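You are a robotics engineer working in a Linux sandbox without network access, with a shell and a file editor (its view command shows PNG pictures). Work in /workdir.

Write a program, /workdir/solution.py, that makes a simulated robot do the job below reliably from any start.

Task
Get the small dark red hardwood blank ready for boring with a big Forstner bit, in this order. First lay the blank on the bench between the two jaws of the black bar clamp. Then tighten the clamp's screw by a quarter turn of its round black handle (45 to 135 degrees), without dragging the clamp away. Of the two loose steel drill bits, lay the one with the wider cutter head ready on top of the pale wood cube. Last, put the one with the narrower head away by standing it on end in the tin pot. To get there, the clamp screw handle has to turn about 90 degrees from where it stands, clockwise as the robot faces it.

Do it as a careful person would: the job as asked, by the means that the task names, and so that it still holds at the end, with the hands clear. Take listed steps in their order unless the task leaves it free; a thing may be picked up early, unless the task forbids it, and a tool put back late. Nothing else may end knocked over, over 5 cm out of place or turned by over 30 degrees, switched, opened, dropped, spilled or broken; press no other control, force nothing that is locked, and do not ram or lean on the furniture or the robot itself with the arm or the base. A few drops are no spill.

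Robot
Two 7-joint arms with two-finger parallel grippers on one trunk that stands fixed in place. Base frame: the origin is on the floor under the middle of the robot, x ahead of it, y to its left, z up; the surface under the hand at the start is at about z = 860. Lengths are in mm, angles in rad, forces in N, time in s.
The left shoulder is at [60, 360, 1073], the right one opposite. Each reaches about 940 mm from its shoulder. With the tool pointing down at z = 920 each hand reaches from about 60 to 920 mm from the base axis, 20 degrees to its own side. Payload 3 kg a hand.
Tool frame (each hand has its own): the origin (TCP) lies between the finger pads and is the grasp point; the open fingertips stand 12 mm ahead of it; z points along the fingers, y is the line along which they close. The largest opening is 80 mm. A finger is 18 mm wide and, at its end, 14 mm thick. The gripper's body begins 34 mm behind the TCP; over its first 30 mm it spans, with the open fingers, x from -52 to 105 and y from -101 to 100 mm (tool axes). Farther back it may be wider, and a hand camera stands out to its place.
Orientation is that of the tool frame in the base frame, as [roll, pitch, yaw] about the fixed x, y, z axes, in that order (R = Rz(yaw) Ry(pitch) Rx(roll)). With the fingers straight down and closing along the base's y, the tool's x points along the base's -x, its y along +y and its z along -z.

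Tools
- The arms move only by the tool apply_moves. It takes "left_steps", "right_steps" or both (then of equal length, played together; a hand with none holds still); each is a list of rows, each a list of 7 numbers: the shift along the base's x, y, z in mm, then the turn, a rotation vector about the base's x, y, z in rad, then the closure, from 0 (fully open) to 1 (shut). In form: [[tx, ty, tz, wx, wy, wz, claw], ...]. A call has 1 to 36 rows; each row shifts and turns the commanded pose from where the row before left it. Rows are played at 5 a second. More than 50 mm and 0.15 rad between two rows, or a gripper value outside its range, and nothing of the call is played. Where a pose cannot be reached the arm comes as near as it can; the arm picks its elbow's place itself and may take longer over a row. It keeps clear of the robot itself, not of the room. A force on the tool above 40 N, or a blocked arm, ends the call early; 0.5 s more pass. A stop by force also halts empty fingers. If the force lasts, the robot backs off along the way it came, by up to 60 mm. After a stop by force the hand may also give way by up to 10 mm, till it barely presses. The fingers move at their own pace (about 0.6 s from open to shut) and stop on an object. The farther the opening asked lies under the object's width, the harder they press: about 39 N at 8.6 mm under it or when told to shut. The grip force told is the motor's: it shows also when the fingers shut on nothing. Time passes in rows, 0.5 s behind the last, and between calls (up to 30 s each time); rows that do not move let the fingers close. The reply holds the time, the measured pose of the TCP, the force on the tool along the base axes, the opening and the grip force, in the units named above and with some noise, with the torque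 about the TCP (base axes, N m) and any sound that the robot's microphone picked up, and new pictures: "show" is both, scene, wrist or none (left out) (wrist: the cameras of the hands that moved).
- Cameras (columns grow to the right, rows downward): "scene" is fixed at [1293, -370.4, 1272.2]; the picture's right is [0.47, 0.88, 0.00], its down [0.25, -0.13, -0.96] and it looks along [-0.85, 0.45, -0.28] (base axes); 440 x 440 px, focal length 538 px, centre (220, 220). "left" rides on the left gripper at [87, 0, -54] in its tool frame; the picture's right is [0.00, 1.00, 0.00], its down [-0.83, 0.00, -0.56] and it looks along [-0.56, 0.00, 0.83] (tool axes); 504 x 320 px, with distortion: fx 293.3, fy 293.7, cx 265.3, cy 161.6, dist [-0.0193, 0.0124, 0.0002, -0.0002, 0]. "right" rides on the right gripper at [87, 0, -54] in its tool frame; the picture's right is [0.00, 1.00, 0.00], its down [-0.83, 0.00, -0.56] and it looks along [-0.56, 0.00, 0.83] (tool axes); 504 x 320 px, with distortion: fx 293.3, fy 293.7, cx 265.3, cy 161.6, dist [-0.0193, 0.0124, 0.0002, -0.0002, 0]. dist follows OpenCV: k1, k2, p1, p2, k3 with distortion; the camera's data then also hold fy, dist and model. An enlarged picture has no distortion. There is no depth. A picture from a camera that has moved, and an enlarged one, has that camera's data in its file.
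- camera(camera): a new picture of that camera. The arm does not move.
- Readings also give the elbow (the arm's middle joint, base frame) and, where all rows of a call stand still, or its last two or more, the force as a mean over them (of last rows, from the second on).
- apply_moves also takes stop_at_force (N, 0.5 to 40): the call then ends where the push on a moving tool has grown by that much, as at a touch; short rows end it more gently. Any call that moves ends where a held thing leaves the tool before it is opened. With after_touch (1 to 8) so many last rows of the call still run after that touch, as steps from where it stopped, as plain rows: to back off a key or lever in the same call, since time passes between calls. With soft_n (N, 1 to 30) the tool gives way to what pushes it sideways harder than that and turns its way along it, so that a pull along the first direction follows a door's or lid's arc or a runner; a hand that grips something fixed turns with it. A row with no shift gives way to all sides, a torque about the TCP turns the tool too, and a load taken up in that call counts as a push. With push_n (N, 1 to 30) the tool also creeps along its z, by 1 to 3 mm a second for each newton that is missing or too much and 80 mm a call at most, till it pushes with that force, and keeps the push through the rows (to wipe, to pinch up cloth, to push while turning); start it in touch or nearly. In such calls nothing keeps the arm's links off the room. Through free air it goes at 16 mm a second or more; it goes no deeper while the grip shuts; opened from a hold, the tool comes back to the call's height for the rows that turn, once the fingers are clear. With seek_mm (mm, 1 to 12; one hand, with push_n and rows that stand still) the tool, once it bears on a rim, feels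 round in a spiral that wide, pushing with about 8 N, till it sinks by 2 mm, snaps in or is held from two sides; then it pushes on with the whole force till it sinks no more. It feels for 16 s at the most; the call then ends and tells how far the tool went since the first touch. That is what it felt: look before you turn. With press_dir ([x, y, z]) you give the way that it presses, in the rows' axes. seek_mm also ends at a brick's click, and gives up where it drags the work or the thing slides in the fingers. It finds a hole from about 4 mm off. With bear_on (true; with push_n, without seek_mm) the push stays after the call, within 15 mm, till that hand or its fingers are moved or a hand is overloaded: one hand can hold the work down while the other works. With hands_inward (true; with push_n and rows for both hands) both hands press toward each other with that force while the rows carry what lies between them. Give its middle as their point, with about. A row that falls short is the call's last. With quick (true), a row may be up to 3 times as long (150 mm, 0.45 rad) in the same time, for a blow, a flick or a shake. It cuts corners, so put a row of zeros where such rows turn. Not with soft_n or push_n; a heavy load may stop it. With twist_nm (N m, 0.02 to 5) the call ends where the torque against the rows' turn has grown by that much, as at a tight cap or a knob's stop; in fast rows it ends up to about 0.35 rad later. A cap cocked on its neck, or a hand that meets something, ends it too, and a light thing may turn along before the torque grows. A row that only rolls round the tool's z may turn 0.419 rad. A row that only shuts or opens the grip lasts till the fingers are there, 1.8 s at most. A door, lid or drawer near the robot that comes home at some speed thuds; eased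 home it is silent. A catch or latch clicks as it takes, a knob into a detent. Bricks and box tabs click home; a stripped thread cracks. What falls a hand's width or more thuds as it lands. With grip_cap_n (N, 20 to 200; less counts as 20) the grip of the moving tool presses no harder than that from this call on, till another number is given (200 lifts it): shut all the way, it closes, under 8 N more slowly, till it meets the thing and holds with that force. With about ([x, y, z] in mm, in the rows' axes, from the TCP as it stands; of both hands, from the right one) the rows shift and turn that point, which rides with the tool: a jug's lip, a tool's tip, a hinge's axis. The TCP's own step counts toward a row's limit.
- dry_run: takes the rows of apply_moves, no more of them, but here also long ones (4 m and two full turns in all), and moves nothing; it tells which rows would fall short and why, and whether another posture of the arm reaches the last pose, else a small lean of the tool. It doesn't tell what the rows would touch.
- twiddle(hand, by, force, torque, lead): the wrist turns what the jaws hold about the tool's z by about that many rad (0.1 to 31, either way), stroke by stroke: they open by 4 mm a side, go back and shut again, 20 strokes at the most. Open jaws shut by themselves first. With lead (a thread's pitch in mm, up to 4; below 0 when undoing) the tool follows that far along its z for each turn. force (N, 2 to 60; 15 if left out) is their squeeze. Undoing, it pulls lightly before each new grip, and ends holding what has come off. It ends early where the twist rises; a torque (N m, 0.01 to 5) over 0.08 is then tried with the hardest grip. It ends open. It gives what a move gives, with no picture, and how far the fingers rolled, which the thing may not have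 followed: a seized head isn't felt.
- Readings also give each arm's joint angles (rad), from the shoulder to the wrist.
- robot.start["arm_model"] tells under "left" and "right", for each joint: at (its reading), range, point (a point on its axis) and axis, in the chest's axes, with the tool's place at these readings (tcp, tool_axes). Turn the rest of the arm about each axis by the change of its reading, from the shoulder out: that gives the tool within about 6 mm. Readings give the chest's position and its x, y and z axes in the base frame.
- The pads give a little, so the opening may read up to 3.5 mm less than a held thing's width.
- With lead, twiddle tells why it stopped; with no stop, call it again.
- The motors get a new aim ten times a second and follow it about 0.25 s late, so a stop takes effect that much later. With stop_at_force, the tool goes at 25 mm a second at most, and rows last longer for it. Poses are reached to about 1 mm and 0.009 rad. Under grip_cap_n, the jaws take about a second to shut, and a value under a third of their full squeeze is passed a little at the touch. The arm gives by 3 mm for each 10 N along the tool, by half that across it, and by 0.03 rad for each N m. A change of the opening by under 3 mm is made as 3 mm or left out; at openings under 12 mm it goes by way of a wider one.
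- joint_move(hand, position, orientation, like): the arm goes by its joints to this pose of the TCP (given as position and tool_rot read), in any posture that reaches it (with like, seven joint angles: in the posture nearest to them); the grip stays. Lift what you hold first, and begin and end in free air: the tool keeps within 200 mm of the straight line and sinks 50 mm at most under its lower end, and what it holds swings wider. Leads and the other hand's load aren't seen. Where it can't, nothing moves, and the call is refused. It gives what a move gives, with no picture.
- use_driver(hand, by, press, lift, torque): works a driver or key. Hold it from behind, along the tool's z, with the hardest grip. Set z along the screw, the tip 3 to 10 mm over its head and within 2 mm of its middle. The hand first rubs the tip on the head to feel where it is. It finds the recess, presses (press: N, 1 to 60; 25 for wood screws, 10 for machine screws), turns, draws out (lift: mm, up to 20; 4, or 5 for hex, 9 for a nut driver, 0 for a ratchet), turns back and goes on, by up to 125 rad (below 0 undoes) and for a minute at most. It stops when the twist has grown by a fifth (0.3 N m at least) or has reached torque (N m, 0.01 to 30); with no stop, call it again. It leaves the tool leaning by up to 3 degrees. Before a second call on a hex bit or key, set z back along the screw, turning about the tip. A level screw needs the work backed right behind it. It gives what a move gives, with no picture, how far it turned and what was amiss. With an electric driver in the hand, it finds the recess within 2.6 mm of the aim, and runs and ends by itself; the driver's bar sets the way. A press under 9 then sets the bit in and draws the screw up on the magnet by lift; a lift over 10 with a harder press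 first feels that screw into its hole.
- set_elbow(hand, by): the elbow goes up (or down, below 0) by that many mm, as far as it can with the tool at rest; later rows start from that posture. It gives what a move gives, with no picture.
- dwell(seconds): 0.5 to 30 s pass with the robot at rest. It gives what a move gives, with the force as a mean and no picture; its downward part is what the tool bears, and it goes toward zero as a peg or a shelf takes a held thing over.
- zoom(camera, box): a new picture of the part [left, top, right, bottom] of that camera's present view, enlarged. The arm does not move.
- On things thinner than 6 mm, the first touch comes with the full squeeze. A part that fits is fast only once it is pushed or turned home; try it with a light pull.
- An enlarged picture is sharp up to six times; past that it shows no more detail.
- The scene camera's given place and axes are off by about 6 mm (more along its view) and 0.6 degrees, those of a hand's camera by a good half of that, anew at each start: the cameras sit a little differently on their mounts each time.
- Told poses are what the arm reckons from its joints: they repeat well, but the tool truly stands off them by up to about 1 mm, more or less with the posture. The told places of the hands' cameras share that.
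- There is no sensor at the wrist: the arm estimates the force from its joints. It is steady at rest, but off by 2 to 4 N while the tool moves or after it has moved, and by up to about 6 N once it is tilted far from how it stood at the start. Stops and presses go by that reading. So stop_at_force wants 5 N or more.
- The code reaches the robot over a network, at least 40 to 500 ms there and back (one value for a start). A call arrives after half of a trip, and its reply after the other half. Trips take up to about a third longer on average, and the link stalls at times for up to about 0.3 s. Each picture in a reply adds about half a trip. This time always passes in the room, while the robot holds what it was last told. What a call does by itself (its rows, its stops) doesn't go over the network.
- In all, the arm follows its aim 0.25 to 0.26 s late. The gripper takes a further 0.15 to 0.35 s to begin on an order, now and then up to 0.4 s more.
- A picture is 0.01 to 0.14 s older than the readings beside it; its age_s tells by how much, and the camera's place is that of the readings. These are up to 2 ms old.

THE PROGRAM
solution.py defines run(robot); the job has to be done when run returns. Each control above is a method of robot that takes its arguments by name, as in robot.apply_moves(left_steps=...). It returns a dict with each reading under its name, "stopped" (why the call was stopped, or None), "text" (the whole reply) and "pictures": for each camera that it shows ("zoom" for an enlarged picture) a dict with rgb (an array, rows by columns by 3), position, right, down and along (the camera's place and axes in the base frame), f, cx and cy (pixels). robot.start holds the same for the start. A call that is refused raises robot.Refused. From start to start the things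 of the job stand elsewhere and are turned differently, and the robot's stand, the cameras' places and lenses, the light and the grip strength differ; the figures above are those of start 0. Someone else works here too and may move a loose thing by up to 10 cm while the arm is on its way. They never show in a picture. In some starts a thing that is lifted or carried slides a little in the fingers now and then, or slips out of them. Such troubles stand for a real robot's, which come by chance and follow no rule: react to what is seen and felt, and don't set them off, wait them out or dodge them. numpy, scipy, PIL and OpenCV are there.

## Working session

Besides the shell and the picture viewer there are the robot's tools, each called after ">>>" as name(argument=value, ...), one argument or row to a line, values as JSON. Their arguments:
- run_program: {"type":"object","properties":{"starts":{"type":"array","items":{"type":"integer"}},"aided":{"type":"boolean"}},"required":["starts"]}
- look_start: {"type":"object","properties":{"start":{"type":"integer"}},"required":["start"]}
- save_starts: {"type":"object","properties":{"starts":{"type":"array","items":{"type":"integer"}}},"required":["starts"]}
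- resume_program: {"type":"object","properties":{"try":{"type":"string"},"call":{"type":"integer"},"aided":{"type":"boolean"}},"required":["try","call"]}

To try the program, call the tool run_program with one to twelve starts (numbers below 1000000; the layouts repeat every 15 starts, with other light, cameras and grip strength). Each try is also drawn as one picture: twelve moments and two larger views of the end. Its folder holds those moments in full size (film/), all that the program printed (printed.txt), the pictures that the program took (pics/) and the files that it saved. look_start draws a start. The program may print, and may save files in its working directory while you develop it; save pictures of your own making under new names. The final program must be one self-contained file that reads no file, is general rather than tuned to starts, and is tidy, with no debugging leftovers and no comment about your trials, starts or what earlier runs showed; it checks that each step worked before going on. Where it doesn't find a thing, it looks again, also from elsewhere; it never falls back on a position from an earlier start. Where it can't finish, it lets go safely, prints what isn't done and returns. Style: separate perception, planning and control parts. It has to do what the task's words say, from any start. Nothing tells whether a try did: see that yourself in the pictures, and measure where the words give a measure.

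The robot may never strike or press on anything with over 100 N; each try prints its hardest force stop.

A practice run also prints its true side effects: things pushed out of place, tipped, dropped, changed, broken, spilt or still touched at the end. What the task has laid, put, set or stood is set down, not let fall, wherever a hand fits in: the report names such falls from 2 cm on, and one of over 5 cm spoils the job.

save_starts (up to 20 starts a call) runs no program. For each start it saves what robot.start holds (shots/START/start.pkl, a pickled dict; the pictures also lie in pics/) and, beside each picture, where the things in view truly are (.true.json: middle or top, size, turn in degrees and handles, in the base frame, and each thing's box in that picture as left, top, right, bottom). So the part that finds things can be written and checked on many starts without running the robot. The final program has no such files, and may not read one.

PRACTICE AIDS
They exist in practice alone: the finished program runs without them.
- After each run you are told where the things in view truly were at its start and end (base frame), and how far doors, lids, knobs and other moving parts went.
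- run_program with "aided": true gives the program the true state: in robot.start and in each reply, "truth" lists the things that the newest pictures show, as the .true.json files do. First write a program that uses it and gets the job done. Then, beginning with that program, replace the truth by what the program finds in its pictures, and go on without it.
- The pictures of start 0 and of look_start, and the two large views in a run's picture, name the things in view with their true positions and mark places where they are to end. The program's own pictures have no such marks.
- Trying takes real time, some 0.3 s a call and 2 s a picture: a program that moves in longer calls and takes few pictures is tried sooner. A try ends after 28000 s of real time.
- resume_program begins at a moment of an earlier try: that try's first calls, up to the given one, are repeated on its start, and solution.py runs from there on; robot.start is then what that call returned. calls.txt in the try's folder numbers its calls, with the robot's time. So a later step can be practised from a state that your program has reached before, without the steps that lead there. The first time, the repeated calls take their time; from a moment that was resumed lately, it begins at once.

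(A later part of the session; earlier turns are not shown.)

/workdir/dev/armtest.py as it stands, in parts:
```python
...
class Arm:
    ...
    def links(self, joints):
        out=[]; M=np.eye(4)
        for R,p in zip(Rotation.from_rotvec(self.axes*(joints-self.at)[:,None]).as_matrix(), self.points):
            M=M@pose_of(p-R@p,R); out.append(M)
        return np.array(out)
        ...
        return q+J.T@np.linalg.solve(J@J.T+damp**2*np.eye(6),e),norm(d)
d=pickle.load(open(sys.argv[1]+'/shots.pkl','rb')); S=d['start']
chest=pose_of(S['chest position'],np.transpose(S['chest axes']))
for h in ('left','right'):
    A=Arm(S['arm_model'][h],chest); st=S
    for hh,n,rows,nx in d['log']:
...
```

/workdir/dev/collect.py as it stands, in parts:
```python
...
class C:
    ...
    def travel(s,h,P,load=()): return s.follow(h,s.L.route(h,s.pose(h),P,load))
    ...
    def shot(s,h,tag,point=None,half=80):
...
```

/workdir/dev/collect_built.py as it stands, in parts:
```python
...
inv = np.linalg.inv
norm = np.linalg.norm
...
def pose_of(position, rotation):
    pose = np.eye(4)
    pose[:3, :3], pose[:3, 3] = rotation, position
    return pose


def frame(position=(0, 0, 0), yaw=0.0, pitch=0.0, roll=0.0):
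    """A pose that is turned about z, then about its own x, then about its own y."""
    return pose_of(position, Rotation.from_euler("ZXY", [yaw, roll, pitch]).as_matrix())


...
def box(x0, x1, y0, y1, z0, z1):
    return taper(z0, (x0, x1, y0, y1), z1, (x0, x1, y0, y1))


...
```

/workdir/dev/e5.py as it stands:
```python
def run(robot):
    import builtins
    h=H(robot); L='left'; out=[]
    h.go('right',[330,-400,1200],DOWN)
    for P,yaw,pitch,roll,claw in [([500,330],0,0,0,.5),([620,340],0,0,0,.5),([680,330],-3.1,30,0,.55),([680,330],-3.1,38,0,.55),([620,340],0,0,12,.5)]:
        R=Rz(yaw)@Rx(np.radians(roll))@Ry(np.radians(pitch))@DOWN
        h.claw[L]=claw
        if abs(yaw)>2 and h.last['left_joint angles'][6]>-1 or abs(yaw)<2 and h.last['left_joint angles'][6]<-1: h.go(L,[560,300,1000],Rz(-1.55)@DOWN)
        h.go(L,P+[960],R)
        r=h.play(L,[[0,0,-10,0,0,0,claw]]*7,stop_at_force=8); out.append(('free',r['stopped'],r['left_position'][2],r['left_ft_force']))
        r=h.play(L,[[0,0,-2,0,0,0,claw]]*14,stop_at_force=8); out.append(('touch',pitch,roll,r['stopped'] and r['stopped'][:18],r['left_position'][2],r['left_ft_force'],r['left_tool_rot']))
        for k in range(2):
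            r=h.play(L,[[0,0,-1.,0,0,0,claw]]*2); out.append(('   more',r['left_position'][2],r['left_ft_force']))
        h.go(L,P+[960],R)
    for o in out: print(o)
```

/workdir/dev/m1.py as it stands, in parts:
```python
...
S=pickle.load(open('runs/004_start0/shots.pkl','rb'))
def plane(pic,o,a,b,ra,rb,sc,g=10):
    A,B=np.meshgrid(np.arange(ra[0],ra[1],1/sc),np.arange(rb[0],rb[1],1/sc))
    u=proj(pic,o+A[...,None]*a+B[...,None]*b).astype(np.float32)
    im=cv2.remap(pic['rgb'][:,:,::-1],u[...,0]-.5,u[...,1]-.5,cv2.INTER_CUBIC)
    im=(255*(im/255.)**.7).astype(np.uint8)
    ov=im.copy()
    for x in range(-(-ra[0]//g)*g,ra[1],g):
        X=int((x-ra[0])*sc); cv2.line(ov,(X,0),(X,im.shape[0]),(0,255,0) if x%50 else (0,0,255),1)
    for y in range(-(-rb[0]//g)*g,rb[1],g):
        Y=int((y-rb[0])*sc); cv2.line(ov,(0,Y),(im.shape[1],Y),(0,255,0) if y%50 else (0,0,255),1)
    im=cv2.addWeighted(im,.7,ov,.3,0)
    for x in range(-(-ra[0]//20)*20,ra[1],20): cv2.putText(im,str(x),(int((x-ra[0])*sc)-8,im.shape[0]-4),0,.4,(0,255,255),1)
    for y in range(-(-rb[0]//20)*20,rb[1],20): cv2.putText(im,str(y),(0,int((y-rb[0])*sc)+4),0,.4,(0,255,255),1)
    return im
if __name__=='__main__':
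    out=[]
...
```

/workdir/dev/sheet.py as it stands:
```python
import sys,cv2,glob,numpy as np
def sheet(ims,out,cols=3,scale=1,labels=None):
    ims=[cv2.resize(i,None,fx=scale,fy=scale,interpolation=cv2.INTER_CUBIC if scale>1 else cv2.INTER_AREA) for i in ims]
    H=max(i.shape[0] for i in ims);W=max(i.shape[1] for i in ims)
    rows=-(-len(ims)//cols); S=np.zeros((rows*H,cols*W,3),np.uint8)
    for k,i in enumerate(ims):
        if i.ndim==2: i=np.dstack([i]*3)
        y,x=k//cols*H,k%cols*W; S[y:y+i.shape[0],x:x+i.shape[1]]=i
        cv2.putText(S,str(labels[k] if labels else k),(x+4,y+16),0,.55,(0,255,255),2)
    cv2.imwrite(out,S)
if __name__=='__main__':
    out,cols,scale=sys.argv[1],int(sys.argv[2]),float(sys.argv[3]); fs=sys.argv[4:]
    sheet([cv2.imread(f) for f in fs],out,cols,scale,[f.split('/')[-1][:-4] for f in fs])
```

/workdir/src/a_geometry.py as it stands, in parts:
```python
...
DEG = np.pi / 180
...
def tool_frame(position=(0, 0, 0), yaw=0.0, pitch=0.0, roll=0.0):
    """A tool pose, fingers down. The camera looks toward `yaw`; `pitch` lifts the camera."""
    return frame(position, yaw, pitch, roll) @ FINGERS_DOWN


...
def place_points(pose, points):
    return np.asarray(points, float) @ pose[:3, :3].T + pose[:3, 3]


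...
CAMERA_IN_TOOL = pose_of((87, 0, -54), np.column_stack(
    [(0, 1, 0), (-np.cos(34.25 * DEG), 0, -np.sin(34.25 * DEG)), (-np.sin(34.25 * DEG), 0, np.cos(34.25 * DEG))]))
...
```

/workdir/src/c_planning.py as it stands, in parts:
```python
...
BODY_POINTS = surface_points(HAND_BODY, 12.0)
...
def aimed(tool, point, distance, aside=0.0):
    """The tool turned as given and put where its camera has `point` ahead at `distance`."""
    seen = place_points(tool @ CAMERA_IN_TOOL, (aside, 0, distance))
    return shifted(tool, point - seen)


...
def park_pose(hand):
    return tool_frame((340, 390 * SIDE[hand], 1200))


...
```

View /workdir/dev/s.png

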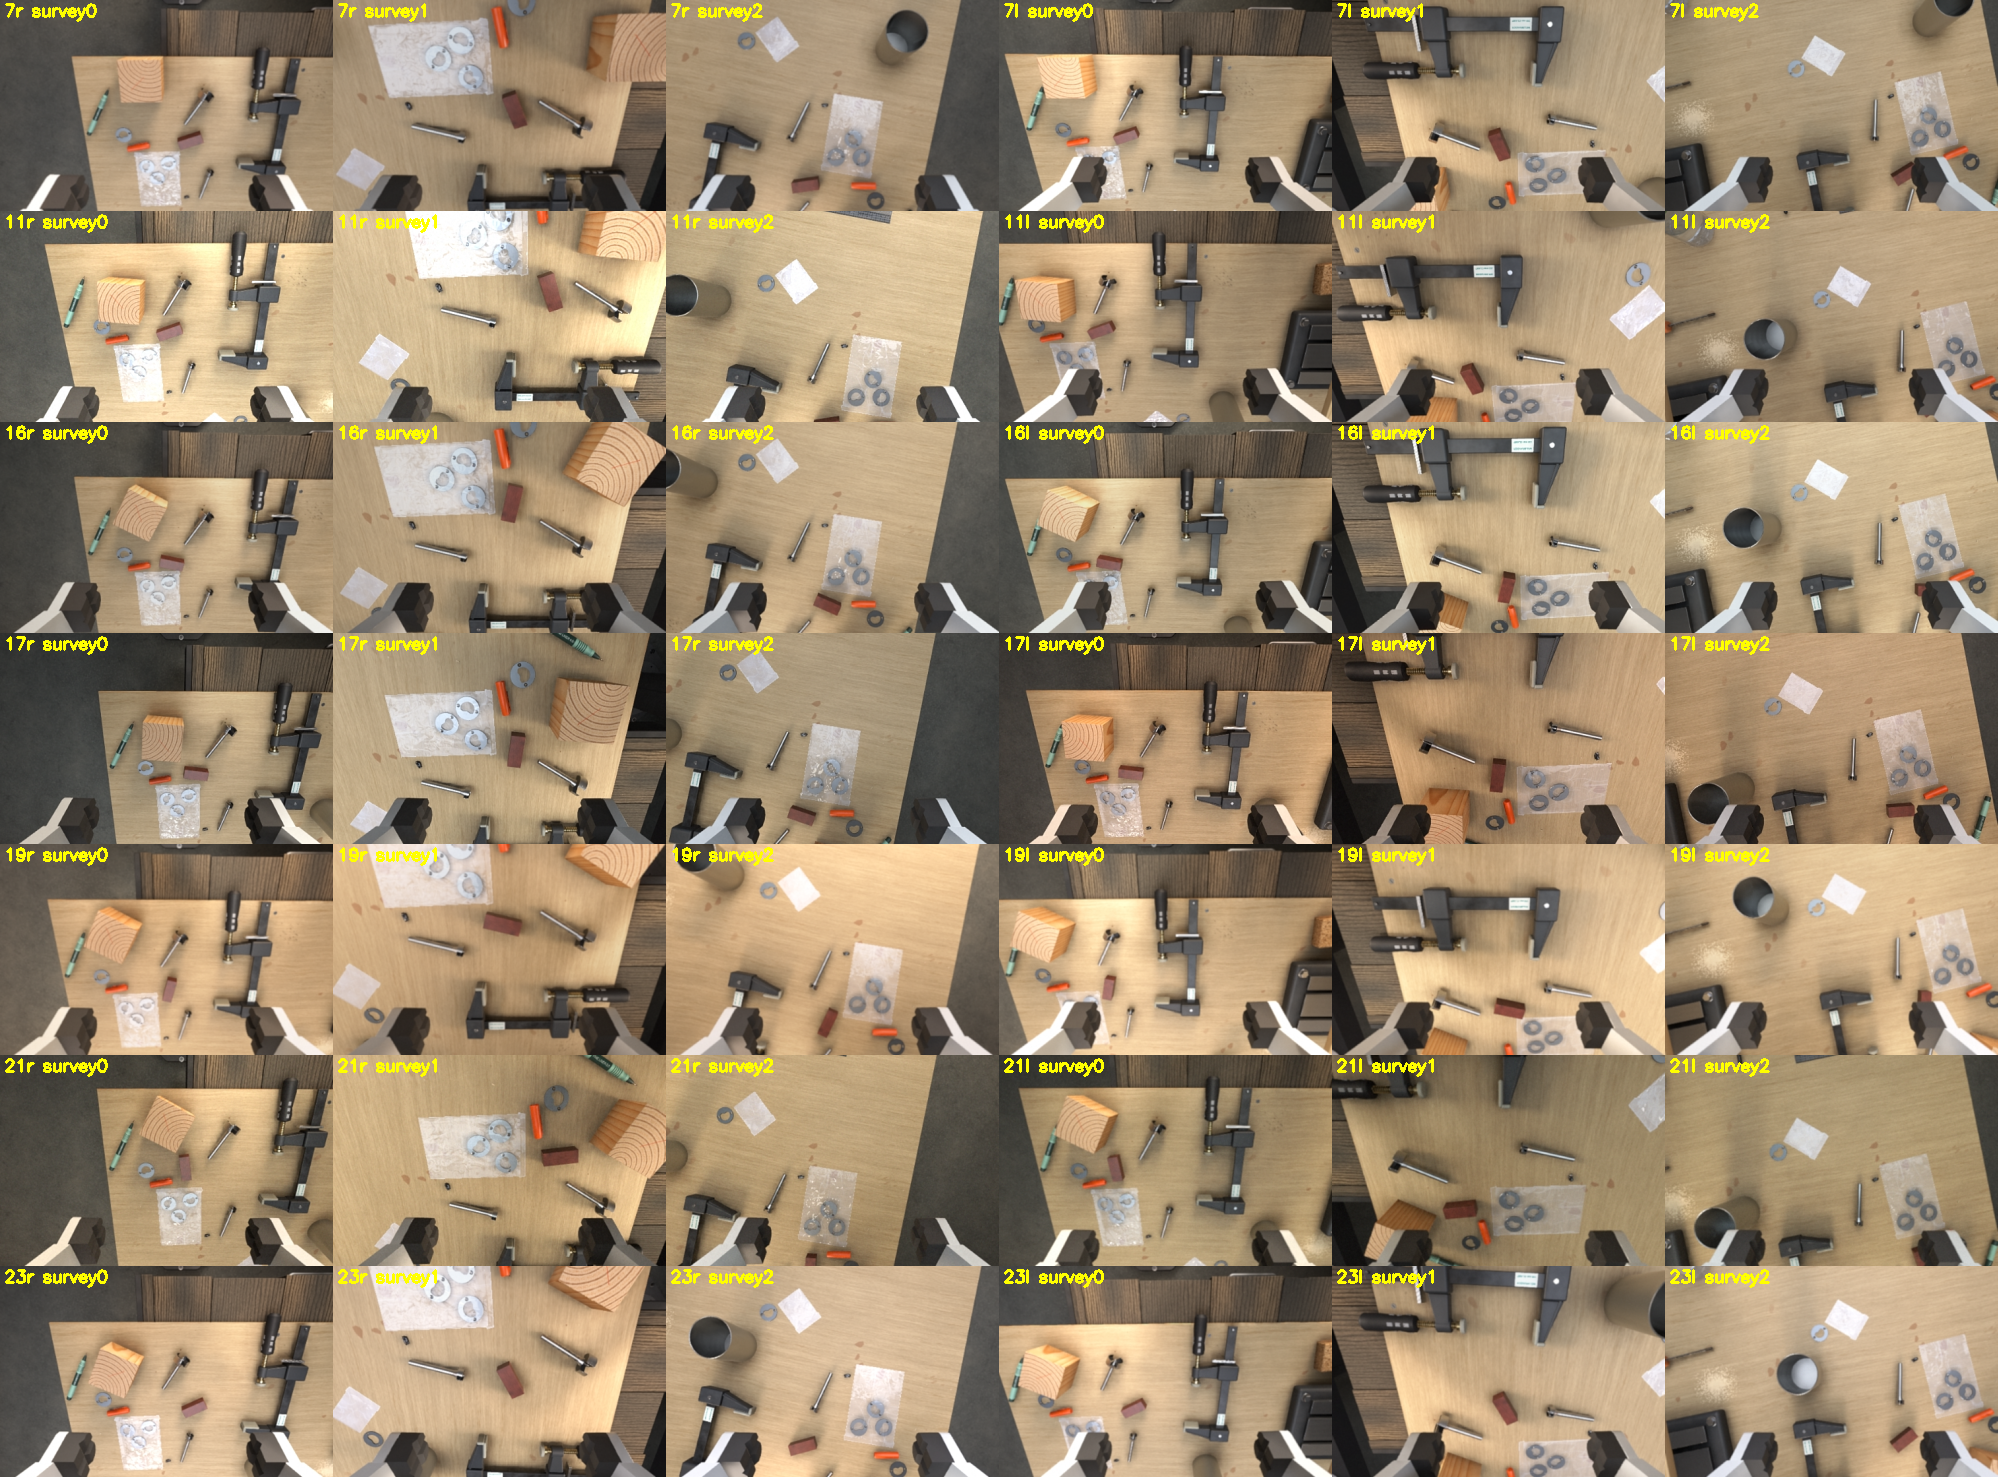

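```bash
cd /workdir; cat > dev/e6.py <<'E'
def run(robot):
    c=C(robot); h='left'
    for i,P in enumerate([park_pose(h), aimed(tool_frame(yaw=np.pi+.9,pitch=0*DEG),np.array([640,420,860]),430), aimed(tool_frame(yaw=-np.pi/2,pitch=-8*DEG),np.array([690,430,860]),430),aimed(tool_frame(yaw=-np.pi/2,pitch=-15*DEG),np.array([690,430,1000]),330)]):
        print(P[:3,3].round(), place_points(P,BODY_POINTS).max(0).round())
        c.travel(h,P); c.shot(h,'press%d'%i)
    r=robot.zoom(camera='scene',box=[240,0,440,280]); c.shots.append(dict(tag='scene',hand='s',pic=r['pictures']['zoom']))
    pickle.dump(dict(shots=c.shots),open('shots.pkl','wb'))
E
python3 - <<'E'
exec(open('src/a_geometry.py').read()+open('src/c_planning.py').read())
for P in [aimed(tool_frame(yaw=np.pi+.9,pitch=0*DEG),np.array([640,420,860]),430), aimed(tool_frame(yaw=-np.pi/2,pitch=-8*DEG),np.array([690,430,860]),430),aimed(tool_frame(yaw=-np.pi/2,pitch=-15*DEG),np.array([690,430,1000]),330),aimed(tool_frame(yaw=np.pi/2,pitch=-15*DEG),np.array([690,430,1000]),330)]:
    print(P[:3,3].round(), place_points(P,BODY_POINTS).max(0).round(),(P@CAMERA_IN_TOOL)[:3,2].round(2))
E
```

```text
[ 736.  541. 1161.] [ 842.  647. 1336.] [-0.35 -0.44 -0.83]
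[ 690.  625. 1137.] [ 792.  745. 1321.] [ 0.   -0.67 -0.74]
[ 690.  582. 1186.] [ 792.  707. 1374.] [ 0.   -0.76 -0.65]
[ 690.  278. 1186.] [ 792.  321. 1374.] [ 0.    0.76 -0.65]
```

```bash
cd /workdir; cat > dev/e6.py <<'E'
def run(robot):
    c=C(robot); h='left'
    for i,P in enumerate([tool_frame((489,275,1209),yaw=.9),tool_frame((690,230,1150),yaw=np.pi/2,pitch=-10*DEG),tool_frame((690,230,1130),yaw=np.pi/2,pitch=-40*DEG)]):
        c.travel(h,P); c.shot(h,'press%d'%i)
    r=robot.zoom(camera='scene',box=[240,0,440,280]); c.shots.append(dict(tag='scene',hand='s',pic=r['pictures']['zoom']))
    pickle.dump(dict(shots=c.shots),open('shots.pkl','wb'))
E
cat src/a_geometry.py src/c_planning.py dev/collect.py dev/e6.py > solution.py
```

```text
(no output)
```

>>> run_program(
  starts=[4],
  aided=true,
)

```text
start 4: the program ran to its end; ended at 7 s after 7 calls; force stops 0; side effects: none; picture: runs/011_start4/film.png
truly, at the start (base frame, mm): red hardwood blank middle [655.0, -47.0, 870.0], turned -14.0 degrees; clamp jaws top [635.0, 86.0, 859.0], turned 180.0 degrees; clamp screw handle middle [477.0, 84.0, 874.0], turned to 0.0 degrees (shut 0.0, open 2880.0); 35 mm Forstner bit middle [558.0, -42.0, 872.0], turned -90.0 degrees; marked block top top [515.0, -156.0, 925.0], turned -118.0 degrees; 20 mm Forstner bit middle [763.0, -11.0, 868.0], turned -90.0 degrees; tin pot middle [927.0, 235.0, 910.0], turned 21.0 degrees; speed dial middle [697.0, 439.0, 1284.0], turned to -55.0 degrees (shut -55.0, open 55.0); drill press power switch middle [669.0, 446.0, 1338.0], turned to -14.0 degrees (shut -14.0, open 14.0); Forstner bit middle [690.0, 500.0, 1179.0], turned to 0.0 degrees (shut 0.0, open 360.0); drill quill middle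 [690.0, 500.0, 1274.0], slid to -0.0 (shut 0.0, open 60.0); drill press lamp switch middle [711.0, 446.0, 1342.0], turned to -14.0 degrees (shut -14.0, open 14.0); drill table middle [689.0, 507.0, 1000.0], slid to -0.0 (shut -4.0, open 60.0); marked wood block middle [515.0, -156.0, 893.0], turned -118.0 degrees; clamp release tab middle [523.0, 137.0, 875.0], turned to -0.0 degrees (shut 0.0, open 7.0); sanding block middle [515.0, 470.0, 875.0], turned -84.0 degrees
truly, at the end (base frame, mm): red hardwood blank middle [655.0, -47.0, 870.0], turned -14.0 degrees; clamp jaws top [635.0, 86.0, 859.0], turned 180.0 degrees; clamp screw handle middle [477.0, 84.0, 874.0], turned to 0.0 degrees (shut 0.0, open 2880.0); 35 mm Forstner bit middle [558.0, -42.0, 872.0], turned -90.0 degrees; marked block top top [515.0, -156.0, 925.0], turned -118.0 degrees; 20 mm Forstner bit middle [763.0, -11.0, 868.0], turned -90.0 degrees; tin pot middle [927.0, 235.0, 910.0], turned 21.0 degrees; speed dial middle [697.0, 439.0, 1284.0], turned to -55.0 degrees (shut -55.0, open 55.0); bar clamp middle [587.0, 116.0, 875.0], turned 180.0 degrees; Forstner bit middle [690.0, 500.0, 1179.0], turned to 0.0 degrees (shut 0.0, open 360.0); drill press power switch middle [669.0, 446.0, 1338.0], turned to -14.0 degrees (shut -14.0, open 14.0); drill press lamp switch middle [711.0, 446.0, 1342.0], turned to -14.0 degrees (shut -14.0, open 14.0); drill quill middle [690.0, 500.0, 1274.0], slid to -0.0 (shut 0.0, open 60.0); drill table middle [689.0, 507.0, 1000.0], slid to -0.0 (shut -4.0, open 60.0); sliding jaw middle [549.0, 130.0, 875.0], slid to -0.0 (shut 100.0, open -60.0); swivel pad middle [578.0, 84.0, 874.0], slid to 0.0 (shut -1.0, open 25.0)
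truly, parts that move: clamp screw handle turns from 0 (shut) to 2880 (open) degrees: 0 at the start, 0 to 0 on the way, 0 at the end; speed dial turns from -55 (shut) to 55 (open) degrees: -55 at the start, -55 to -55 on the way, -55 at the end; drill press power switch turns from -14 (shut) to 14 (open) degrees: -14 at the start, -14 to -14 on the way, -14 at the end; Forstner bit turns from 0 (shut) to 360 (open) degrees: 0 at the start, 0 to 0 on the way, 0 at the end; drill quill slides from 0 (shut) to 60 (open) mm: -0 at the start, -0 to -0 on the way, -0 at the end; drill press lamp switch turns from -14 (shut) to 14 (open) degrees: -14 at the start, -14 to -14 on the way, -14 at the end; drill table slides from -4 (shut) to 60 (open) mm: -0 at the start, -0 to -0 on the way, -0 at the end; clamp release tab turns from 0 (shut) to 7 (open) degrees: -0 at the start, -0 to -0 on the way, -0 at the end
```

```bash
cd /workdir; cat > dev/m2.py <<'E'
import pickle,sys,numpy as np,cv2
sys.path.insert(0,'dev'); from base import *; from sheet import sheet
src=open('dev/m1.py').read(); exec(src[src.index('def plane'):src.index('if __name__')])
S=pickle.load(open('runs/011_start4/shots.pkl','rb'))['shots']
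ex,ey=np.eye(3)[:2]
out=[np.ascontiguousarray(s['pic']['rgb'][:,:,::-1]) for s in S]
for i,z in ((1,860.),(0,1000.),(1,1000.),(2,1000.)):
    out.append(plane(S[i]['pic'],np.array([0,0,z]),ex,ey,(530,850),(340,640),1.5,20))
sheet(out,'dev/s.png',4)
E
python3 dev/m2.py
```

```text
(no output)
```

View /workdir/dev/s.png

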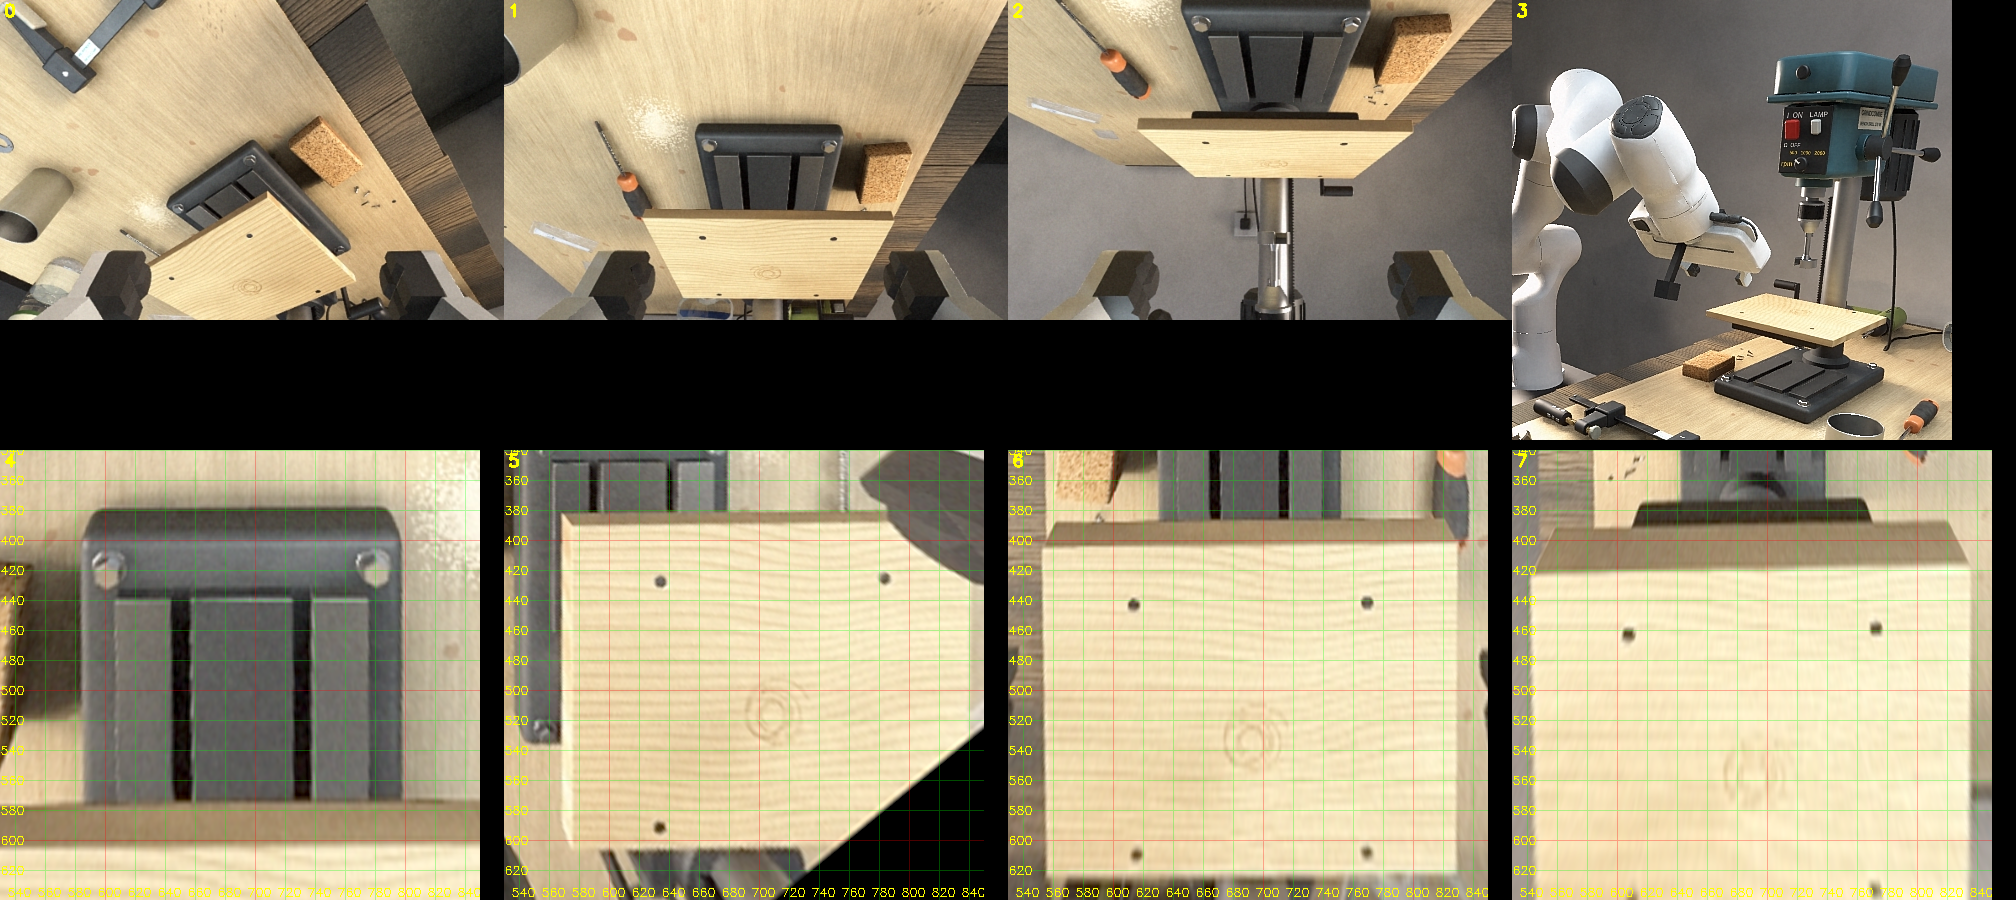

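```bash
cd /workdir; cat > dev/armtest2.py <<'E'
import pickle,sys
src=open('dev/armtest.py').read(); exec(src[:src.index('d=pickle')])
PRESS=[box(0,330,-102,102,0,35),box(0,205,-131,131,115,162),box(85,400,-60,60,0,400),box(30,450,-130,90,360,700)]
def dist(P,b):
    lo,hi=b.min(0),b.max(0); return norm(np.maximum(0,np.maximum(lo-P,P-hi)),axis=-1)
for run,press in (('008_start4',(690,380)),('010_start16',(690,430)),('010_start19',(690,380)),('010_start23',(690,380)),('010_start17',(690,480))):
    d=pickle.load(open('runs/'+run+'/shots.pkl','rb')); S=d['start']
    A=Arm(S['arm_model']['left'],pose_of(S['chest position'],np.transpose(S['chest axes'])))
    if 'log' in d: q=np.array([st for h,n,r,st in d['log'] if h=='left'][-5]['left_joint angles'])
    else: q=np.array([2.67, -1.176, -2.107, 1.227, -2.346, 0.641, 1.599])
    L=A.links(q); F=inv(frame((*press,860),np.pi/2)); w=A.points[4]; fa=A.axes[4]*np.sign(A.axes[4]@(A.points[3]-w))
    print(run,q, place_points(L[-1]@A.tool,(0,0,0)).round())
    for side in (75,0,-75):
        print('  side',side,[int(min(dist(place_points(F@L[4],w+t*fa+side*A.axes[5]),b) for b in PRESS)) for t in range(0,400,50)])
E
python3 dev/armtest2.py
```

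```text
008_start4 [ 2.67  -1.176 -2.107  1.227 -2.346  0.641  1.599] [927. 236. 999.]
  side 75 [132, 102, 73, 44, 16, 48, 89, 129]
  side 0 [99, 92, 93, 96, 87, 99, 126, 160]
  side -75 [83, 59, 38, 35, 54, 91, 131, 174]
010_start16 [ 2.543 -0.721 -2.382  1.581 -1.571  0.173  1.115] [ 848.  281. 1062.]
  side 75 [51, 34, 21, 18, 57, 99, 141, 182]
  side 0 [106, 80, 57, 68, 102, 141, 182, 224]
  side -75 [99, 109, 126, 131, 153, 186, 225, 266]
010_start19 [ 2.66  -1.089 -2.145  1.178 -1.532  0.433  0.792] [ 927.  236. 1062.]
  side 75 [60, 38, 22, 8, 4, 47, 90, 134]
  side 0 [118, 100, 77, 56, 56, 88, 128, 171]
  side -75 [118, 109, 106, 108, 122, 142, 174, 212]
010_start23 [ 2.569 -0.763 -2.246  1.607 -1.635  0.237  1.112] [ 827.  185. 1065.]
  side 75 [77, 54, 33, 17, 51, 90, 129, 168]
  side 0 [122, 91, 64, 67, 97, 135, 174, 213]
  side -75 [115, 117, 128, 131, 150, 181, 219, 258]
010_start17 [ 0.726  0.372 -0.63   1.876  2.037  0.016 -1.785] [ 749.  350. 1063.]
  side 75 [257, 276, 297, 318, 343, 371, 402, 434]
  side 0 [247, 252, 264, 283, 305, 332, 361, 392]
  side -75 [229, 230, 237, 250, 270, 294, 321, 351]
```

```bash
cd /workdir; python3 - <<'E'
s=open('dev/armtest2.py').read()
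s=s.replace("q=np.array([st for h,n,r,st in d['log'] if h=='left'][-5]['left_joint angles'])","q=np.array([st for h,n,r,st in d['log'] if h=='left' and n==28][0]['left_joint angles'])")
s+="    print('  wrist',place_points(L[4],w).round(),'axis',(L[4][:3,:3]@A.axes[5]).round(2),'fore',(L[4][:3,:3]@fa).round(2),'elbow',place_points(L[3],A.points[3]).round())\n"
open('dev/armtest2.py','w').write(s)
E
python3 dev/armtest2.py
```

```text
008_start4 [ 2.67  -1.176 -2.107  1.227 -2.346  0.641  1.599] [927. 236. 999.]
  side 75 [132, 102, 73, 44, 16, 48, 89, 129]
  side 0 [99, 92, 93, 96, 87, 99, 126, 160]
  side -75 [83, 59, 38, 35, 54, 91, 131, 174]
  wrist [ 726.  298. 1078.] axis [0.37 0.02 0.93] fore [-0.81  0.5   0.31] elbow [ 367.  437. 1156.]
010_start16 [ 2.473 -0.96  -2.234  1.539 -2.028  0.278  1.37 ] [848. 272. 975.]
  side 75 [107, 76, 45, 15, 35, 74, 114, 153]
  side 0 [70, 81, 97, 84, 91, 119, 156, 195]
  side -75 [56, 40, 43, 75, 119, 163, 208, 241]
  wrist [ 679.  383. 1074.] axis [0.57 0.13 0.81] fore [-0.79  0.38  0.49] elbow [ 326.  488. 1212.]
010_start19 [ 2.698 -1.216 -2.215  1.131 -1.775  0.354  0.99 ] [927. 235. 968.]
  side 75 [73, 75, 55, 35, 24, 46, 75, 115]
  side 0 [51, 47, 57, 73, 78, 105, 132, 163]
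  side -75 [83, 63, 43, 32, 49, 91, 136, 181]
  wrist [ 739.  333. 1043.] axis [0.53 0.49 0.69] fore [-0.84  0.4   0.36] elbow [ 372.  435. 1136.]
010_start23 [ 2.545 -1.    -2.18   1.562 -2.093  0.302  1.37 ] [827. 184. 967.]
  side 75 [121, 95, 60, 26, 27, 64, 100, 136]
  side 0 [78, 78, 92, 91, 92, 112, 143, 179]
  side -75 [68, 44, 35, 65, 107, 149, 192, 227]
  wrist [ 673.  315. 1066.] axis [0.58 0.05 0.82] fore [-0.72  0.5   0.48] elbow [ 339.  468. 1204.]
010_start17 [ 0.855  0.613 -0.826  1.89   2.466  0.222 -2.046] [747. 350. 964.]
  side 75 [245, 263, 289, 321, 357, 394, 425, 456]
  side 0 [227, 250, 273, 292, 317, 345, 375, 406]
  side -75 [211, 215, 227, 246, 270, 296, 325, 356]
  wrist [ 598.  271. 1113.] axis [-0.5  -0.46 -0.74] fore [-0.75 -0.2   0.63] elbow [ 255.  228. 1299.]
```

```bash
cd /workdir; cat > dev/feat.py <<'E'
import sys,pickle,cv2,numpy as np
sys.path.insert(0,'dev')
from sheet import sheet
def feats(rgb):
    c=np.log(cv2.GaussianBlur(rgb.astype(np.float32),(0,0),.7)+10)
    f=np.dstack([c.mean(2),c[...,0]-c[...,1],c[...,2]-c[...,1]])
    warm=(f[...,1]-f[...,2]>.12)&(f[...,0]>np.percentile(f[...,0],40))
    H,W=warm.shape; y,x=np.mgrid[-1:1:H*1j,-1:1:W*1j]
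    B=np.dstack([np.ones_like(x),x,y,x*x,y*y,x*y])
    ref=np.median(f[warm],0); bench=np.broadcast_to(ref,f.shape)
    for tol in (1.5,1,1):
        ok=(np.abs(f-bench)<np.array([.22,.05,.08])*tol).all(2); ok[1::2]=0; ok[:,1::2]=0
        A=B[ok]; co=np.linalg.solve(A.T@A+np.diag([0,1,1,1,1,1])*30,A.T@f[ok]); bench=B@co
    return f-bench,ref
if __name__=='__main__':
    ims=[];lab=[]
    for a in sys.argv[1:]:
        r,i=a.split(':'); s=pickle.load(open('runs/'+r+'/shots.pkl','rb'))['shots'][int(i)]
        rgb=s['pic']['rgb']; f,ref=feats(rgb)
        ims+=[np.ascontiguousarray(rgb[:,:,::-1])]+[np.clip(128+f[...,k]*g,0,255).astype(np.uint8) for k,g in enumerate((120,600,400))]; lab+=[a[4:],'light','red','blue']
    sheet(ims,'dev/s.png',4,1,lab)
E
python3 dev/feat.py 008_start4:0 008_start11:1 010_start21:4 010_start19:5 008_start4:19 010_start17:17
```

```text
(no output)
```

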